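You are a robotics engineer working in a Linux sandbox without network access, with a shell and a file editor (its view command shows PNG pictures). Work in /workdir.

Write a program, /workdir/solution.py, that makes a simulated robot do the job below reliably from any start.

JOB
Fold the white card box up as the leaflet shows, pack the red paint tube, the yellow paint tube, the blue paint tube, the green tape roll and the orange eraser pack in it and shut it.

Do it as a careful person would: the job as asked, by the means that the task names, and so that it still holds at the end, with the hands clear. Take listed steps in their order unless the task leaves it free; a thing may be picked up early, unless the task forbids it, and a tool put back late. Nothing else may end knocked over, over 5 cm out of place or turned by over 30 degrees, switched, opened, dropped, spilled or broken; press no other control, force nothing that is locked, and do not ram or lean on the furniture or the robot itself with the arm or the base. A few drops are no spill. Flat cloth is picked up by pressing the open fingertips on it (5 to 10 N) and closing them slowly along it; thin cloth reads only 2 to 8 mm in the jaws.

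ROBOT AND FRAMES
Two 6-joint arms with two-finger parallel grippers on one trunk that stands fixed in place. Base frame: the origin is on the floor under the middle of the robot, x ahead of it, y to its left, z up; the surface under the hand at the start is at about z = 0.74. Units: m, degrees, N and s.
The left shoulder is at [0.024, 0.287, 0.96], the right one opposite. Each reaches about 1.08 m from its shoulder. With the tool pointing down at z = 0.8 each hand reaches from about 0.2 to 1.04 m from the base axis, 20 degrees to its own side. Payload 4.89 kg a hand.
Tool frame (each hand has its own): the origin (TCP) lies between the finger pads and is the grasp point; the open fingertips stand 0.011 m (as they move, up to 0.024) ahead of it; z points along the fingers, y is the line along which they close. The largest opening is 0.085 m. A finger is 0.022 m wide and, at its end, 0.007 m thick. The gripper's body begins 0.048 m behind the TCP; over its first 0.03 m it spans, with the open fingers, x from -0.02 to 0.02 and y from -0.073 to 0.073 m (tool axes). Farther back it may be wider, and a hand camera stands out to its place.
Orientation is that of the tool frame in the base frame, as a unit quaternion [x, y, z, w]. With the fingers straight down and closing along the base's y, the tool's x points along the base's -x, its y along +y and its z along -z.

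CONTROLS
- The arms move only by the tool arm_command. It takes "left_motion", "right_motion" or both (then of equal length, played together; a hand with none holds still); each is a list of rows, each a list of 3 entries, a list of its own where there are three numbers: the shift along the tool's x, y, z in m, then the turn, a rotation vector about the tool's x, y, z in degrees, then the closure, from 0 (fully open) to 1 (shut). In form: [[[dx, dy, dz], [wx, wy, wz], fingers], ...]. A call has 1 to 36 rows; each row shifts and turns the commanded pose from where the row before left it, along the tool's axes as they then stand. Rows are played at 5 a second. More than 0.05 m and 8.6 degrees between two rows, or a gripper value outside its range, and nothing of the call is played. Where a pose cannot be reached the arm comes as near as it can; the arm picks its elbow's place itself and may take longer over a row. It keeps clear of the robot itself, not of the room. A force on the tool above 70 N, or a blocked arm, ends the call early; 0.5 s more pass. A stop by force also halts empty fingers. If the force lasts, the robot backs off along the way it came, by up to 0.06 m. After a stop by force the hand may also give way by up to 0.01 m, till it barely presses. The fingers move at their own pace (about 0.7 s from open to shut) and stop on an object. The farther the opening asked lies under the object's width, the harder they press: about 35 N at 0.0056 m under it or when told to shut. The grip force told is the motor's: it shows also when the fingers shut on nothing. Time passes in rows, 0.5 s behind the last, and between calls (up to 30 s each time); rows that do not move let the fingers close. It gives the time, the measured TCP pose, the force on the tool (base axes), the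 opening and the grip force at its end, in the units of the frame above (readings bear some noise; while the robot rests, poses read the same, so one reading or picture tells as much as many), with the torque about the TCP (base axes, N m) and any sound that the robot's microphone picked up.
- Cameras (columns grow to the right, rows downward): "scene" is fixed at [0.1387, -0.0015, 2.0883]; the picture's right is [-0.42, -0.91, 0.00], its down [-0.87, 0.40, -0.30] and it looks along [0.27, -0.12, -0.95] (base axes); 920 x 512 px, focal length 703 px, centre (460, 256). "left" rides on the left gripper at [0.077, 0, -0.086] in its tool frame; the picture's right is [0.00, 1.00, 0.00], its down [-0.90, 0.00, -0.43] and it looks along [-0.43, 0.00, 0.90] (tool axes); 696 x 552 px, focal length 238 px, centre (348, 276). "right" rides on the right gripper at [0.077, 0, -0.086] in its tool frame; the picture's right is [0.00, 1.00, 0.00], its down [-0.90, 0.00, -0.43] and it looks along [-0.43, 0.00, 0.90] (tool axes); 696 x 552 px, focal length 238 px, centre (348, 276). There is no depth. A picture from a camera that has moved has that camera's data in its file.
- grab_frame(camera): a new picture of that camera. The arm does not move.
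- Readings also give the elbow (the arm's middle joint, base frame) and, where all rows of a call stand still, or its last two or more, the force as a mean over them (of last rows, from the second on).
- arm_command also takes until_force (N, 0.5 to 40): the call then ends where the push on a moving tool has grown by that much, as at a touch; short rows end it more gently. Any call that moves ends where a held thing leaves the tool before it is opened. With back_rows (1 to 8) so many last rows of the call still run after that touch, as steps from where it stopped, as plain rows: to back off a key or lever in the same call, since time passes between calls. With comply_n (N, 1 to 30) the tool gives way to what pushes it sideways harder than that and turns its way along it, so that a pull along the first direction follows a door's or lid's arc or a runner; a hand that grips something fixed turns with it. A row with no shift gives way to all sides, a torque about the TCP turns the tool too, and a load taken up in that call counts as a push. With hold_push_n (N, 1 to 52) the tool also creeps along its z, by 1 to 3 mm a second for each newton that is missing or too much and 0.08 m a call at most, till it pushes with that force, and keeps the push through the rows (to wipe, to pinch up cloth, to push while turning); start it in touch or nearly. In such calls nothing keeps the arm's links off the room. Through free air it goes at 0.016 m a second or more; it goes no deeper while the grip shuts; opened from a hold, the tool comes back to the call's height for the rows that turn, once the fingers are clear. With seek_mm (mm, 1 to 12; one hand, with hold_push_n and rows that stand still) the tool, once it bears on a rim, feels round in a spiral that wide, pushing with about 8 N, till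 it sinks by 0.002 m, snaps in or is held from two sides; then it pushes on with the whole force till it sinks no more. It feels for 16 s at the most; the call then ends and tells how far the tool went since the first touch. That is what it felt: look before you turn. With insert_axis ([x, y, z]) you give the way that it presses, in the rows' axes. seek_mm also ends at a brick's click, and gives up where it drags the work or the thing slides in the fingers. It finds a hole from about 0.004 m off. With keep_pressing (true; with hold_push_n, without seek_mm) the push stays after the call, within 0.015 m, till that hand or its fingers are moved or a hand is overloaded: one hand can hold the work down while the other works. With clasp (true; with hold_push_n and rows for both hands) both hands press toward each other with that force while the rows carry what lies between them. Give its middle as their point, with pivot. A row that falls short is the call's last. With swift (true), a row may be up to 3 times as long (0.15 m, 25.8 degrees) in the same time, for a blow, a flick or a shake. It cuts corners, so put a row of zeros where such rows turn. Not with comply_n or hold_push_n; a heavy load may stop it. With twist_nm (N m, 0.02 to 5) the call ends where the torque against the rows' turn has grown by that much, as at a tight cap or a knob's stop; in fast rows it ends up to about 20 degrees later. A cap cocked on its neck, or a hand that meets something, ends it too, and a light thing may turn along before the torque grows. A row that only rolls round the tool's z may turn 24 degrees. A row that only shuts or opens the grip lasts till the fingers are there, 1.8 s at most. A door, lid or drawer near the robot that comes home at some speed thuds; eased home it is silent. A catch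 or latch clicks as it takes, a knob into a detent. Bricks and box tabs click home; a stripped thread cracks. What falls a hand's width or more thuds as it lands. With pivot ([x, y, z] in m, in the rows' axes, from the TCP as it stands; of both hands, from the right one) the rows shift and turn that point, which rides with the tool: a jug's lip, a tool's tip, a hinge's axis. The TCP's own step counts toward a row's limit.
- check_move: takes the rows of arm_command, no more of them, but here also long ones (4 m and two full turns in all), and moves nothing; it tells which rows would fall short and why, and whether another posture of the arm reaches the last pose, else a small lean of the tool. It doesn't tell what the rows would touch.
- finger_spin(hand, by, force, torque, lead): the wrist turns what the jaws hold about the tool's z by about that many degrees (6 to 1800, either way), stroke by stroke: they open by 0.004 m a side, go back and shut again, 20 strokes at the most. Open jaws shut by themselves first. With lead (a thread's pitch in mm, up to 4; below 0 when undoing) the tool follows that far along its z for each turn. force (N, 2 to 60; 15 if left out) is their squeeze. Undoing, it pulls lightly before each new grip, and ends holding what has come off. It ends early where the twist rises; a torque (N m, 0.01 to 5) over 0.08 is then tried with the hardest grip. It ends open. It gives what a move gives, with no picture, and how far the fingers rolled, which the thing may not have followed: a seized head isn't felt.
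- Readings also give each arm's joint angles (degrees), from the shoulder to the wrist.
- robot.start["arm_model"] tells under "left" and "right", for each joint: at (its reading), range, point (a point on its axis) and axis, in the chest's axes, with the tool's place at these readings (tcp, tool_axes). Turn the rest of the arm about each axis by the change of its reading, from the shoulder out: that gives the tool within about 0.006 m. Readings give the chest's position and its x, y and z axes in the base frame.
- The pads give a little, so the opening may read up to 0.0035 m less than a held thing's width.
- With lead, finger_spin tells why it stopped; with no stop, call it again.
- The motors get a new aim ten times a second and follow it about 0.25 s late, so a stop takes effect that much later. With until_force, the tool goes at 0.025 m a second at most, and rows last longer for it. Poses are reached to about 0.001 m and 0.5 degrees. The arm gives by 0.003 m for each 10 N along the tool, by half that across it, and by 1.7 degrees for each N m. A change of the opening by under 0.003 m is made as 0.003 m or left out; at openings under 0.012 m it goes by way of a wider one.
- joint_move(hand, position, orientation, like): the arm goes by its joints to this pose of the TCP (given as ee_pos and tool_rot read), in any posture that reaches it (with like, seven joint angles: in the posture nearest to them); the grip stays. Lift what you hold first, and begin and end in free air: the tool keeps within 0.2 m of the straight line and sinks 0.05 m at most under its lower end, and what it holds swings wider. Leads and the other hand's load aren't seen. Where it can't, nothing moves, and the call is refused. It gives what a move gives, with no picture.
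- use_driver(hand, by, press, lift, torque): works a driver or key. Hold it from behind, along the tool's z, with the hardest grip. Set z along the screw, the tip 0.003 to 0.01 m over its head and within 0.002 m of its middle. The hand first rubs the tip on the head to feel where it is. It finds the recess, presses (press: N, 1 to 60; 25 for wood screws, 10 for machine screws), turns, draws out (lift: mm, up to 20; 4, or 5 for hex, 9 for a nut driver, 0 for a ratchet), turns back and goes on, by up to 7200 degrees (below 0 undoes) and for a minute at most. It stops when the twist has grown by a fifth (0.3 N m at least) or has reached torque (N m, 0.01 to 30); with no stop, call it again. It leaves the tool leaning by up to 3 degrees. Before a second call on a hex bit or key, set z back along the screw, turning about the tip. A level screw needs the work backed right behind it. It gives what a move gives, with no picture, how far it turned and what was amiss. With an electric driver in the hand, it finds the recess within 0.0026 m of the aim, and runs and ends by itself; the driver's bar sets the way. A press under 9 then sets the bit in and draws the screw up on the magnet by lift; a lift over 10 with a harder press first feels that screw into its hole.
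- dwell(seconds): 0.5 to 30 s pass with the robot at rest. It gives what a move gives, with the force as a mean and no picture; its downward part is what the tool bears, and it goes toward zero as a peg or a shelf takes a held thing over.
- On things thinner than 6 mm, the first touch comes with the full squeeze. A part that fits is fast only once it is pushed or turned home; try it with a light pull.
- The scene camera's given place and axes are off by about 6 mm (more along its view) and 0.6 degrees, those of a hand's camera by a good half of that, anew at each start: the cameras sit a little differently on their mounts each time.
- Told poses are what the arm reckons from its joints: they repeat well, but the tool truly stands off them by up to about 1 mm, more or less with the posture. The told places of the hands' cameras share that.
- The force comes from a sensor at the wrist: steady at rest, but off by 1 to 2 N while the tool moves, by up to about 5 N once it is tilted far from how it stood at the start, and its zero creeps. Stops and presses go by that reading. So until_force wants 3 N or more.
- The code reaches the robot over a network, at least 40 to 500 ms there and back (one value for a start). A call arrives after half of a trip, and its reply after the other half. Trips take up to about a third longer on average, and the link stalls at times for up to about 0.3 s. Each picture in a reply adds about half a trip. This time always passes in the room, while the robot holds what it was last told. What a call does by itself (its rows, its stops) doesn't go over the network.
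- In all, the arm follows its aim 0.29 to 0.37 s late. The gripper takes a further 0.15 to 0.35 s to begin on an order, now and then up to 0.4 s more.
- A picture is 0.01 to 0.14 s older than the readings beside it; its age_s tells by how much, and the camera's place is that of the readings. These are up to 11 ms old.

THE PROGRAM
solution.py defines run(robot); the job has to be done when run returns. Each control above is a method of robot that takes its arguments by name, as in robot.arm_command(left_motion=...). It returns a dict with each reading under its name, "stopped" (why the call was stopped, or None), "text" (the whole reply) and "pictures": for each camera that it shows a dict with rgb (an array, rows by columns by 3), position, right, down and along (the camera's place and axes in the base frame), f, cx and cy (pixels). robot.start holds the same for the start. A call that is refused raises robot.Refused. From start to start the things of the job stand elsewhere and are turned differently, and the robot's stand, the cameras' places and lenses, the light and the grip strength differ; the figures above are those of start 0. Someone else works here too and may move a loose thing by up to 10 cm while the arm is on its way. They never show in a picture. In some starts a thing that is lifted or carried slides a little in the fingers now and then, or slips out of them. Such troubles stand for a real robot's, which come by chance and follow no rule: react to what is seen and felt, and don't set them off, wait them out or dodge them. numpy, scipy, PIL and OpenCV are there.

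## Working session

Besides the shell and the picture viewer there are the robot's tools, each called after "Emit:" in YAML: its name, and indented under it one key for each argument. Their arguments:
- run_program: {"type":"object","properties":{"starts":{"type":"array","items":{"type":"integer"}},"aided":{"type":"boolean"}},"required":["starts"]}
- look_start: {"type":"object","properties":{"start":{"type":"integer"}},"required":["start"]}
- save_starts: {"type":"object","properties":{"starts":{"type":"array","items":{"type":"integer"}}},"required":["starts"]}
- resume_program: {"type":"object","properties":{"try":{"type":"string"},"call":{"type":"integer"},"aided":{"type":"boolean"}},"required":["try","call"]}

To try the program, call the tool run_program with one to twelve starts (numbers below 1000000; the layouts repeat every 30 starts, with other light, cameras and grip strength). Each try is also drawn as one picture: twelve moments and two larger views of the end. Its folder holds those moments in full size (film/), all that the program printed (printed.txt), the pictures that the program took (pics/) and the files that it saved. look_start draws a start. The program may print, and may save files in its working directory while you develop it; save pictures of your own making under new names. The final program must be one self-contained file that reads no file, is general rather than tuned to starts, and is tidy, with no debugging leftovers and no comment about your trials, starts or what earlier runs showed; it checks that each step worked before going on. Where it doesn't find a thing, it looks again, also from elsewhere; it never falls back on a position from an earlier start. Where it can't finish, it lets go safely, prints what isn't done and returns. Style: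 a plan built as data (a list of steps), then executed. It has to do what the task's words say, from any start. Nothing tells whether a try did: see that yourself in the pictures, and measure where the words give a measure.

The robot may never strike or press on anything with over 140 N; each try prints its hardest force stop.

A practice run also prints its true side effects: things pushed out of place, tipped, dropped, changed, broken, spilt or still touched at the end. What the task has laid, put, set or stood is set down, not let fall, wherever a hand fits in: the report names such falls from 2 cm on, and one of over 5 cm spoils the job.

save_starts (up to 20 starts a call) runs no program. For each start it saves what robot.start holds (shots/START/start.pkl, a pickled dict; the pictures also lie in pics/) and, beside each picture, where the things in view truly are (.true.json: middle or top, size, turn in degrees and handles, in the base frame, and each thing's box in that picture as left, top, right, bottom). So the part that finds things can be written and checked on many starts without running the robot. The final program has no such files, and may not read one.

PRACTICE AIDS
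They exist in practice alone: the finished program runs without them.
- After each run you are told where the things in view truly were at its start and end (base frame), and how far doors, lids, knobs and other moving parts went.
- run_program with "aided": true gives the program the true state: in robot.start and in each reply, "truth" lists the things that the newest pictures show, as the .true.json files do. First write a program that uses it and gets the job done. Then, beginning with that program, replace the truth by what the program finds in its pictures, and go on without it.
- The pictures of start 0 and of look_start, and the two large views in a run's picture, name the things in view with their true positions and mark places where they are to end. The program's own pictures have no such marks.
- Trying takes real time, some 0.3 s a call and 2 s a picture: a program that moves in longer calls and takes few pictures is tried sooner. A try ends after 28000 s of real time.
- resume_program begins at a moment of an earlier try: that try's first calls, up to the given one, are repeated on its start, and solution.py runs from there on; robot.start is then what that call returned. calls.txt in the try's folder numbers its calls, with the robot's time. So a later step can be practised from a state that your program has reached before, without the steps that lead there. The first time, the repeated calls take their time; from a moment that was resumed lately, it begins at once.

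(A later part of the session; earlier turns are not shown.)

```bash
cd /workdir && wc -l src/*.py
```

```text
  243 src/a_core.py
  309 src/b_sight.py
   15 src/build.py
  572 src/c_job.py
   17 src/collect.py
   36 src/d_plan.py
   54 src/z_dev.py
 1246 total
```

```bash
cd /workdir && cat src/a_core.py
```

```text
"""Folds a mailer box from its flat blank, packs five things in it and shuts it.

Lengths are in mm and angles in degrees. The box's own frame has its origin under the middle of
its floor, with x towards its right side and y towards its lid.
"""
from collections import namedtuple

import cv2
import numpy as np
from scipy.optimize import least_squares
from scipy.spatial.transform import Rotation

HANDS = ("left", "right")
AHEAD, LEFT, UP = np.eye(3)
SHOULDER = {"left": np.array([24.0, 287.0, 0.0]), "right": np.array([24.0, -287.0, 0.0])}
FULL_OPENING = 85.3
HALF_TIP = 11.0
FINGER = 6.7
ROLL_LIMIT = 160.0


class Setback(Exception):
    """A step did not have the effect that it should have."""


def require(condition, complaint):
    if not condition:
        raise Setback(complaint)


# ---------------------------------------------------------------------------------------- geometry

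def vec(*parts):
    return np.array(parts, float)


def unit(v):
    return np.asarray(v, float) / np.linalg.norm(v)


def sin(degrees):
    return np.sin(np.radians(degrees))


def cos(degrees):
    return np.cos(np.radians(degrees))


def wrap(degrees):
    return (degrees + 180.0) % 360.0 - 180.0


def heading(v):
    return np.degrees(np.arctan2(v[1], v[0]))


def level(degrees):
    return vec(cos(degrees), sin(degrees), 0)


def turn(axis, degrees):
    return Rotation.from_rotvec(unit(axis) * np.radians(degrees)).as_matrix()


def angle_between(a, b):
    return np.degrees(Rotation.from_matrix(a.T @ b).magnitude())


class Frame:
    """A place on the table and a turn about the vertical."""

    def __init__(self, origin, yaw):
        self.origin, self.yaw, self.R = np.asarray(origin, float), float(yaw), turn(UP, yaw)

    def at(self, x, y, z=0.0):
        return self.origin + self.along(x, y, z)

    def along(self, x, y, z=0.0):
        return self.R @ vec(x, y, z)

    def world(self, points):
        return self.origin + np.asarray(points, float) @ self.R.T

    def local(self, points):
        return (np.asarray(points, float) - self.origin) @ self.R

    def gap(self, other, reach):
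        """How far a point within `reach` of the origin may differ between the two frames."""
        return np.linalg.norm((self.origin - other.origin)[:2]) + reach * np.radians(abs(wrap(self.yaw - other.yaw)))


# -------------------------------------------------------------------------------------------- arms

Way = namedtuple("Way", "place axes opening")


def other(hand):
    return HANDS[hand == "left"]


def own_side(hand):
    return LEFT if hand == "left" else -LEFT


def aim(fingers, camera):
    """Tool axes with the fingers along one direction and the camera on the side of the other."""
    z = unit(fingers)
    x = unit(camera - z * np.dot(z, camera))
    return np.column_stack([x, np.cross(z, x), z])


def upright(camera):
    return aim(-UP, camera)


def leaning(away, lean, camera):
    return aim(-sin(lean) * away - cos(lean) * UP, camera)


def tip_length(opening):
    return 24.2 - 61.0 * (1 - np.sqrt(1 - ((opening / 2 - 5) / 61.0) ** 2))


def way(point, axes, opening=0.0, offset=(0.0, 0.0)):
    """The waypoint that puts a point of the fingertips' end plane on `point`."""
    return Way(point - axes @ vec(*offset, tip_length(opening)), axes, opening)


def touch(point, axes, toward):
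    """The waypoint that puts on `point` the corner of the shut fingertips that is foremost `toward`."""
    return way(point, axes, 0.0, np.sign(np.round(axes.T @ toward, 2))[:2] * (HALF_TIP, FINGER))


def shifted(waypoint, by):
    return waypoint._replace(place=waypoint.place + by)


def roll(hand, place, axes):
    """The last joint's angle: how far the camera stands round from facing the hand's shoulder."""
    camera = Rotation.align_vectors([-UP], [axes[:, 2]])[0].apply(axes[:, 0])
    return wrap(heading(camera) - heading(SHOULDER[hand] - place))


class Arms:
    """Both arms, driven through waypoints in the base frame."""

    def __init__(self, robot):
        self.robot, self.state = robot, robot.start
        self.aimed = {}
        for hand in HANDS:
            self.aimed[hand] = Way(*self.pose(hand), min(self.width(hand), FULL_OPENING))

    def pose(self, hand):
        return (1000 * np.array(self.state[hand + "_ee_pos"]),
                Rotation.from_quat(self.state[hand + "_tool_rot"]).as_matrix())

    def here(self, hand):
        return Way(*self.pose(hand), self.aimed[hand].opening)

    def tip(self, hand):
        place, axes = self.pose(hand)
        return place + axes[:, 2] * tip_length(self.width(hand))

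    def width(self, hand):
        return 1000 * self.state[hand + "_width"]

    def force(self, hand):
        return np.array(self.state[hand + "_contact_force"])

    def heard(self, sound):
        return any(sound in line for line in self.state["text"].split("heard")[1:])

    def wait(self, seconds):
        self.state = self.robot.dwell(seconds=seconds)

    def steady_force(self, hand, seconds=0.6):
        self.wait(seconds)
        return self.force(hand)

    def _rows(self, paths, speed, spin):
        now = {hand: self.aimed[hand] for hand in paths}
        rows = {hand: [] for hand in paths}
        for i in range(max(map(len, paths.values()))):
            goal = {hand: path[min(i, len(path) - 1)] for hand, path in paths.items()}
            count = max(int(np.ceil(max(5 * np.linalg.norm(goal[hand].place - now[hand].place) / speed,
                                        5 * angle_between(now[hand].axes, goal[hand].axes) / spin, 0.5)))
                        for hand in paths)
            for hand in paths:
                a, b = now[hand], goal[hand]
                twist = Rotation.from_matrix(a.axes.T @ b.axes).as_rotvec()
                rows[hand] += [Way(a.place + (b.place - a.place) * t, a.axes @ Rotation.from_rotvec(twist * t).as_matrix(),
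                                   a.opening + (b.opening - a.opening) * t) for t in np.arange(1, count + 1) / count]
            now = goal
        return rows

    def _play(self, rows, options):
        motion = {}
        for hand, ways in rows.items():
            motion[hand + "_motion"] = [
                [(a.axes.T @ (b.place - a.place) / 1000).tolist(),
                 Rotation.from_matrix(a.axes.T @ b.axes).as_rotvec(degrees=True).tolist(),
                 float(np.clip(1 - b.opening / FULL_OPENING, 0, 1))] for a, b in zip([self.aimed[hand]] + ways, ways)]
        self.state = self.robot.arm_command(**motion, **options)
        stop = self.state["stopped"] or ("out of reach" if "short by" in self.state["text"] else None)
        for hand, ways in rows.items():
            self.aimed[hand] = Way(*self.pose(hand), ways[-1].opening) if stop else ways[-1]
        return stop

    def attempt(self, paths, speed=230.0, spin=42.0, loaded=False, **options):
        """Plays a path for each hand and tells why they stopped early, if they did.

        A free hand starts from where it is; a `loaded` one from the aim that it is pushed off."""
        for hand in paths:
            if not loaded and np.linalg.norm(self.aimed[hand].place - self.pose(hand)[0]) < 2.0:
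                self.aimed[hand] = self.here(hand)
        rows = self._rows(paths, speed, spin)
        for first in range(0, max(map(len, rows.values())), 36):
            stop = self._play({hand: ways[first:first + 36] for hand, ways in rows.items()}, options)
            if stop:
                return stop
        return None

    def move(self, paths, **options):
        """Plays the paths to their end. Card that slips from between the fingers is no reason to stop."""
        stop = self.attempt(paths, **options)
        if stop and "left the tool" in stop:
            nearest = {hand: int(np.argmin([np.linalg.norm(w.place - self.pose(hand)[0]) for w in path]))
                       for hand, path in paths.items()}
            stop = self.attempt({hand: path[nearest[hand]:] for hand, path in paths.items()}, **options)
        require(not stop, f"a move was stopped: {stop}")

    def route(self, hand, goal):
        """Two waypoints to `goal` that turn the wrist the way round that it can go."""
        place, axes = self.pose(hand)
        middle = (place + goal.place) / 2
        halfway = (roll(hand, place, axes) + roll(hand, goal.place, goal.axes)) / 2
        camera = level(heading(SHOULDER[hand] - middle) + halfway)
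        return [Way(middle, aim(axes[:, 2] + goal.axes[:, 2], camera), goal.opening), goal]

    def travel(self, goals, **options):
        self.move({hand: self.route(hand, goal) for hand, goal in goals.items()}, **options)
```

```bash
cd /workdir && cat src/b_sight.py
```

```text
# ------------------------------------------------------------------------------------------ shapes

TABLE = 740.0
CARD = 3.0
WALL_TOP = 48.3
FRONT_MIDDLE = -66.0


def rim(corners, low=0.0, high=CARD, step=5.0):
    """Points along an edge of the box's right half (card to the left of the way) and their mirror
    images: x, y, the heights of the edge's foot and top, and the outward normal."""
    rows = []
    for a, b in zip(np.array(corners, float), np.array(corners[1:], float)):
        length, (dx, dy) = np.linalg.norm(b - a), unit(b - a)
        count = max(int((length - 4) / step), 1)
        rows += [(*(a + (b - a) * (2 + (length - 4) * (i + 0.5) / count) / length), low, high, dy, -dx)
                 for i in range(count)]
    return np.vstack([rows, np.array(rows) * (-1, 1, 1, 1, -1, 1)])


FRONT_RIM = np.vstack([rim([(0, -164.3), (35, -164.3)]), rim([(37, -167.5), (69, -167.5)]),
                       rim([(71, -164.3), (91, -164.3), (93, -128)])])
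SIDE_RIM = np.vstack([rim([(99.5, -124.5), (130, -124.5), (139.5, -105), (139.5, -67)]),
                      rim([(141.5, -66), (141.5, 66)]), rim([(139.5, 67), (139.5, 98), (130, 118), (108, 118)])])
LID_RIM = np.vstack([rim([(129, 160), (129, 221), (93, 235.5)]), rim([(87, 242.5), (76, 278), (0, 278)])])
TRAY_RIM = np.vstack([rim([(0, -70.5), (92, -70.5)], 1.5, WALL_TOP), rim([(96, -60), (96, 62)], 1.5, 46.5)])
FLAT_RIMS = {"front": FRONT_RIM, "lid": LID_RIM, 1: SIDE_RIM[SIDE_RIM[:, 0] > 0], -1: SIDE_RIM[SIDE_RIM[:, 0] < 0]}
RIMS = {"blank": np.vstack(list(FLAT_RIMS.values())), "walls": TRAY_RIM}  #DEV
BLANK = [(92, -168), (96, -125), (140, -125), (142, 110), (129, 160), (129, 221), (90, 240), (76, 278)]
BLANK = np.array([(x, y, 0) for x, y in BLANK] + [(-x, y, 0) for x, y in BLANK[::-1]], float)


def patch(x0, x1, y0, y1, step=1.5):
    x, y = np.meshgrid(np.arange(x0, x1 + 0.1, step), np.arange(y0, y1 + 0.1, step))
    return np.column_stack([x.ravel(), y.ravel()])


def both_sides(points):
    return np.vstack([points, points * (1, -1)])


def disc(inner, outer):
    points = patch(-outer, outer, -outer, outer)
    radius = np.linalg.norm(points, axis=1)
    return points[(radius >= inner) & (radius <= outer)]


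def tube_looks(colour):
    """A tube shows a black cap and a white label in a coloured frame."""
    flanks = both_sides(np.array([(x, 10.5 - 0.055 * x + d) for x in range(-36, 21, 2) for d in (-1.5, 0, 1.5)]))
    bars = np.vstack([patch(-38.5, -35.5, -12, 12), patch(19.5, 22.5, -9, 9)])
    label = patch(-30, 14, -5, 5)
    return [[(colour, np.vstack([flanks, bars]), 9), ("not " + colour, label, 13), ("not table", label, 13),
             ("dark", patch(33, 42, -4.5, 4.5), 11), ("ground", patch(-40, 40, 20, 26), 4),
             ("ground", patch(-40, 40, -26, -20), 4), ("ground", patch(-56, -50, -18, 18), 4)]]


def eraser_looks():
    """The pack is orange, or white with glare and then told by its size on the bare table."""
    top = patch(-24, 24, -17, 17)
    sides = [patch(-24, 24, 20, 32), patch(-24, 24, -32, -20), patch(27, 39, -17, 17), patch(-39, -27, -17, 17)]
    return [[("orange", top, 18), ("ground", disc(38, 46), 4)] + [("not orange", side, 18) for side in sides],
            [("pale", top, 18), ("not green", top, 18)] + [("table", side, 18) for side in sides]]


def tape_looks():
    return [[("green", disc(15, 22), 18), ("not green", np.vstack([disc(0, 10), disc(26, 32)]), 18)]]


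# `least` is the lowest score that counts as seen, `grip` the width under the jaws and `slot` the
# thing's place in the box: x, y and the turn of its length.
Thing = namedtuple("Thing", "looks least symmetry length width grip slot")
THINGS = {
    "red paint tube": Thing(tube_looks("red"), 0.08, 360, 87, 29, 22, (-60, 0, 90)),
    "yellow paint tube": Thing(tube_looks("yellow"), 0.08, 360, 87, 29, 22, (-29, 0, 90)),
    "blue paint tube": Thing(tube_looks("blue"), 0.08, 360, 87, 29, 22, (60, 0, 90)),
    "green tape roll": Thing(tape_looks(), 0.3, 0, 48, 48, 48, (15.5, 33, 0)),
    "orange eraser pack": Thing(eraser_looks(), 0.25, 180, 50, 36, 36, (15.5, -25, 0)),
}


def footprint(thing, place, margin=0.0):
    return place.world(np.array([(1, 1, 0), (-1, 1, 0), (-1, -1, 0), (1, -1, 0)])
                       * (thing.length / 2 + margin, thing.width / 2 + margin, 0))


# ------------------------------------------------------------------------------------------- sight

SHUT_FINGER = np.array([(-8, 20), (18, 20), (33, 35), (38, 68), (78, 77), (205, 134), (335, 210), (400, 300),
                        (0, 300), (0, 170), (0, 170), (0, 150), (-8, 70)])
OPEN_FINGER = np.array([(82, 36), (118, 36), (142, 52), (182, 96), (240, 114), (285, 128), (355, 202), (400, 300),
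                        (0, 300), (0, 170), (85, 170), (108, 150), (78, 84)])


def ramp(values, low, high):
    return np.clip((values - low) / (high - low), 0, 1)


def table_tint(rgb):
    """The commonest greyish green of a picture, as logarithms of red and of blue over green."""
    colour = cv2.blur(rgb.astype(np.float32), (5, 5)).reshape(-1, 3) + 4
    colour = colour[(colour[:, 1] > 80) & (colour[:, 1] < 200)]
    counts, reds, blues = np.histogram2d(*np.log(colour[:, ::2] / colour[:, 1:2]).T, 34, [(-0.3, 0.04), (-0.4, -0.06)])
    i, j = np.unravel_index(cv2.GaussianBlur(counts, (0, 0), 1.5).argmax(), counts.shape)
    return vec(reds[i:i + 2].mean(), blues[j:j + 2].mean())


class View:
    """A hand camera's picture, turned into maps of how much each pixel looks like this or that."""

    def __init__(self, picture, opening, tint, mount):
        self.told = 1000 * np.array(picture["position"]), np.column_stack([picture[k] for k in ("right", "down", "along")])
        self.focal, self.centre, self.mount = picture["f"], vec(picture["cx"], picture["cy"]) - 0.5, mount
        self.seen = self._clear_of_fingers(picture["rgb"].shape[:2], opening)
        colour = (cv2.GaussianBlur(picture["rgb"].astype(np.float32), (0, 0), 0.6) + 4) / np.exp([tint[0], 0, tint[1]])
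        red, blue = np.log(colour[..., 0] / colour[..., 1]), np.log(colour[..., 2] / colour[..., 1])
        cloth = (np.hypot(red, blue) < 0.05) & (colour[..., 1] > 70) & (self.seen > 0)
        colour /= np.median(colour[cloth]) if cloth.sum() > 3000 else np.percentile(colour[self.seen > 0], 75) / 1.65
        light = colour.mean(axis=2)
        strength, hue = np.hypot(red - 0.11, blue - 0.12), np.degrees(np.arctan2(blue - 0.12, red - 0.11))

        def tinted(middle, spread, faint, full):
            return ramp(strength, faint, full) * ramp(abs(wrap(hue - middle)), spread + 12, spread) * ramp(light, 0.3, 0.45)

        layers = {"card": np.maximum(light - 1, 0) + 4.5 * np.maximum(light - colour[..., 1], 0),
                  "dark": ramp(light, 1.25, 0.6), "red": tinted(0, 22, 0.06, 0.25), "yellow": tinted(-88, 15, 0.1, 0.35),
                  "blue": tinted(105, 35, 0.08, 0.22), "green": tinted(-131, 15, 0.28, 0.42),
                  "orange": tinted(-42, 24, 0.1, 0.3) * ramp(light, 0.7, 0.9)}
        layers["table"] = (ramp(cv2.blur(red + blue, (3, 3)), 0.19, 0.12) * ramp(np.hypot(red, blue), 0.24, 0.14)
                           * ramp(light, 0.35, 0.5) * ramp(light, 1.75, 1.55))
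        layers["white"] = ramp(light, 1.2, 1.45) * ramp(strength, 0.3, 0.18) * (1 - layers["table"])
        layers["ground"] = np.minimum(layers["table"] + ramp(strength, 0.2, 0.12) * ramp(light, 0.6, 0.9), 1)
        layers["pale"] = np.maximum(layers["white"], layers["orange"])
        self.layers = {name: layer.astype(np.float32) for name, layer in layers.items()}

    def _clear_of_fingers(self, shape, opening):
        mask = np.ones(shape, np.float32)
        outline = SHUT_FINGER + (OPEN_FINGER - SHUT_FINGER) * opening / FULL_OPENING
        for side in (-1, 1):
            cv2.fillPoly(mask, [np.int32(self.centre + outline * (side, 1))], 0)
        return mask

    def camera(self):
        place, axes = self.told
        return place + axes @ self.mount[3:], axes @ Rotation.from_rotvec(self.mount[:3], degrees=True).as_matrix()

    def pixels(self, points):
        place, axes = self.camera()
        local = (points - place) @ axes
        return self.centre + self.focal * local[..., :2] / np.maximum(local[..., 2:], 1e-3)

    def read(self, layer, points):
        """A map's values where a grid of points shows, and whether they show at all."""
        pixels = np.clip(self.pixels(points), -9, 9999).astype(np.float32)
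        values, seen = (cv2.remap(image, pixels, None, cv2.INTER_LINEAR)
                        for image in (self.layers[layer.replace("not ", "")], self.seen))
        return (1 - values if layer.startswith("not ") else values), seen > 0.99


def chart(views, layer, grid, unseen):
    """A map over a grid of points, from all views; the nearer view counts for more."""
    total, weights = np.full(grid.shape[:2], unseen * 1e-6), np.full(grid.shape[:2], 1e-6)
    for view in views:
        values, seen = view.read(layer, grid)
        weight = seen * (400 / np.linalg.norm(grid - view.camera()[0], axis=2)) ** 6
        total, weights = total + weight * values, weights + weight
    return (total / weights).astype(np.float32)


def grid_round(middle, reach, step, height=0.0):
    cells = np.round(np.broadcast_to(reach, 2) / step)
    x, y = np.meshgrid(*(middle[i] + step * np.arange(-cells[i], cells[i] + 1) for i in (0, 1)), indexing="ij")
    return np.dstack([x, y, np.full_like(x, TABLE + height)])


def search(views, parts, middle, reach, step, yaws, unseen=0.3):
    """The best match near `middle` of a shape whose parts each should show on one map, and its score."""
    margin = int(max(np.linalg.norm(points, axis=1).max() for _, points, _ in parts) / step) + 1
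    places = grid_round(middle, reach, step)
    charts = [chart(views, layer, grid_round(middle, (np.array(places.shape[:2]) // 2 + margin) * step, step, height), unseen)
              for layer, _, height in parts]
    best = 0.0, None
    for yaw in yaws:
        score = 1.0
        for values, (_, points, _) in zip(charts, parts):
            cells = np.round(points @ turn(UP, yaw)[:2, :2].T / step).astype(int) + margin
            stencil = np.zeros((2 * margin + 1,) * 2, np.float32)
            np.add.at(stencil, tuple(cells.T), 1 / len(cells))
            score = score * cv2.matchTemplate(values, stencil, cv2.TM_CCORR)
        if score.max() > best[0]:
            best = float(score.max()), Frame(places[np.unravel_index(score.argmax(), score.shape)], yaw)
    return best


def find_thing(views, thing, middle, reach):
    """Where a thing lies, or None."""
    found = [(thing.least, None)]
    for parts in thing.looks:
        _, rough = search(views, parts, middle, reach, 3.0, range(0, thing.symmetry or 1, 10))
        if rough:
            yaws = rough.yaw + np.arange(-10, 11, 2) if thing.symmetry else [0]
            found.append(search(views, parts, rough.origin, 6, 1.0, yaws))
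    DEV["score"] = max([0] + [match[0] for match in found[1:]])  #DEV
    return max(found, key=lambda match: match[0])[1]


def rim_points(view, rims, box):
    """The rims in the base frame: their foot where the camera sees the outer face, else their top."""
    outward = np.column_stack([rims[:, 4:], np.zeros(len(rims))])
    facing = np.sum((box.local(view.camera()[0])[:2] - rims[:, :2]) * rims[:, 4:], axis=1) > 0
    return np.column_stack([rims[:, :2], np.where(facing, rims[:, 2], rims[:, 3])]), outward


def find_edges(view, rims, box, reach):
    """Where the card ends near each rim point: the points, their normals and the pixels found."""
    points, outward = rim_points(view, rims, box)
    offsets = np.arange(-reach - 4, reach + 4.1, 0.5)
    lines = box.world(points[:, None] + offsets[:, None] * outward[:, None])
    (card, seen), (table, _), (white, _) = (view.read(layer, lines) for layer in ("card", "table", "white"))
    card = cv2.GaussianBlur(np.minimum(card, 1.5) + 0.6 * (1 - table), (0, 0), 1.2, sigmaY=0.01)
    inside, outside = np.s_[:, :-16], np.s_[:, 16:]
    border = (table[outside] > 0.6) & (table[inside] < 0.5) | (white[inside] > 0.8) & (card[outside] < 1.1)
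    fall = (card[:, 6:-10] - card[:, 10:-6]) * border * seen[inside] * seen[outside]
    weights = np.maximum(fall - 0.6 * fall.max(axis=1, keepdims=True), 0)
    weights *= abs(np.arange(fall.shape[1]) - fall.argmax(axis=1)[:, None]) < 5
    good = fall.max(axis=1) > 0.2
    shift = (weights[good] @ offsets[8:-8]) / weights[good].sum(axis=1)
    return points[good], outward[good], view.pixels(box.world(points[good] + shift[:, None] * outward[good]))


def edge_errors(view, box, edges):
    """How far each edge that was found lies outside its rim, in mm."""
    points, outward, pixels = edges
    place, axes = view.camera()
    rays = np.column_stack([(pixels - view.centre) / view.focal, np.ones(len(pixels))]) @ axes.T
    hits = place + rays * ((TABLE + points[:, 2:] - place[2]) / rays[:, 2:])
    return np.sum((box.local(hits) - points) * outward, axis=1)


# How firmly the fit holds to zero the edges' common outward shift and a camera's turn and shift.
STIFFNESS = vec(1, 2, 2, 2, 0.25, 0.25, 0.15)


def fit_box(views, rims, box, mount=None):
    """The box's place that fits the edges near a rough one, or None. A `mount` is corrected with it."""
    def placed(values):
        if mount is not None:
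            mount[:] = values[4:]
        return Frame(vec(*values[:2], TABLE), values[2])

    def errors(values):
        box = placed(values)
        return np.concatenate([edge_errors(view, box, found) - values[3] for view, found in zip(views, edges)]
                              + [values[3:] * STIFFNESS[:len(values) - 3]])

    values = np.r_[box.origin[:2], box.yaw, 0, [] if mount is None else mount]
    for reach in (12, 6, 3):
        edges = [find_edges(view, rims, placed(values), reach) for view in views]
        values = least_squares(errors, values, loss="cauchy", f_scale=reach / 4).x
    box = placed(values)
    held, bare = [], []
    for view, found in zip(views, edges):
        points, outward, _ = (part[abs(edge_errors(view, box, found) - values[3]) < 1.5] for part in found)
        held.append(np.column_stack([outward[:, :2], np.cross(points, outward)[:, 2] / 100]))
        points, outward = rim_points(view, rims, box)
        table, seen = view.read("table", box.world(points - 8 * outward)[None])
        bare += list(table[seen] > 0.5)
    held = np.vstack(held)
    DEV["fit"] = "n%d/%d eig%.0f bare%.2f bloat%.2f rms%.2f" % (len(held), len(bare), np.linalg.eigvalsh(held.T @ held)[0], np.mean(bare + [0]), values[3], 1.48 * np.median(abs(errors(values))))  #DEV
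    return box if np.linalg.eigvalsh(held.T @ held)[0] > 3 and np.mean(bare) < 0.12 else None


def find_box(views, rims, middle, reach, yaws):
    """Where the box is, looked for far round `middle`, or None."""
    parts = []
    for some, card in ((rims[rims[:, 3] == CARD], "white"), (rims[rims[:, 3] > CARD], "not table")):
        parts += [(layer, np.vstack([some[:, :2] + side * d * some[:, 4:] for d in (4, 8, 12)]), some[:, 3].mean())
                  for layer, side in ((card, -1), ("table", 1)) if len(some)]
    _, rough = search(views, parts, middle, reach, 4.0, yaws, 0.5)
    DEV["rough"] = _, rough  #DEV
    return rough and fit_box(views, rims, rough)


def stamp(mask, grid, outline):
    """Marks a polygon of base-frame points on a mask that lies over `grid`."""
    cells = (outline[:, :2] - grid[0, 0, :2]) / (grid[1, 0, 0] - grid[0, 0, 0])
    cv2.fillPoly(mask, [np.int32(np.round(cells[:, ::-1]))], 1)


def find_room(views, box):
    """The near right and far left corners of the stretch of table that bears only the blank and small things."""
    grid = grid_round(box.origin, 650, 4.0)
    free = np.max([values * seen for values, seen in (view.read("table", grid) for view in views)], axis=0)
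    blank = np.zeros(free.shape, np.uint8)
    stamp(blank, grid, box.world(BLANK))
    taken = (cv2.blur(free, (3, 3)) < 0.5) & (cv2.dilate(blank, np.ones((7, 7))) == 0)
    _, labels, stats, _ = cv2.connectedComponentsWithStats(taken.astype(np.uint8))
    taken &= stats[labels, cv2.CC_STAT_AREA] * 16 > 7000
    middle = len(grid) // 2
    runs = np.column_stack([taken[:, middle::-1].argmax(axis=1), taken[:, middle:].argmax(axis=1)])
    near, far = np.minimum.accumulate(runs[middle::-1]), np.minimum.accumulate(runs[middle:])
    spans = np.minimum(near[:, None], far[None])
    areas = spans.sum(axis=2) * np.add.outer(range(len(near)), range(len(far))) ** 2
    i, j = np.unravel_index(areas.argmax(), areas.shape)
    limits = middle + np.array([[-i, 1 - spans[i, j, 0]], [j, spans[i, j, 1] - 1]])
    DEV["taken"] = taken, limits  #DEV
    return grid[limits[:, 0], limits[:, 1], :2]
```

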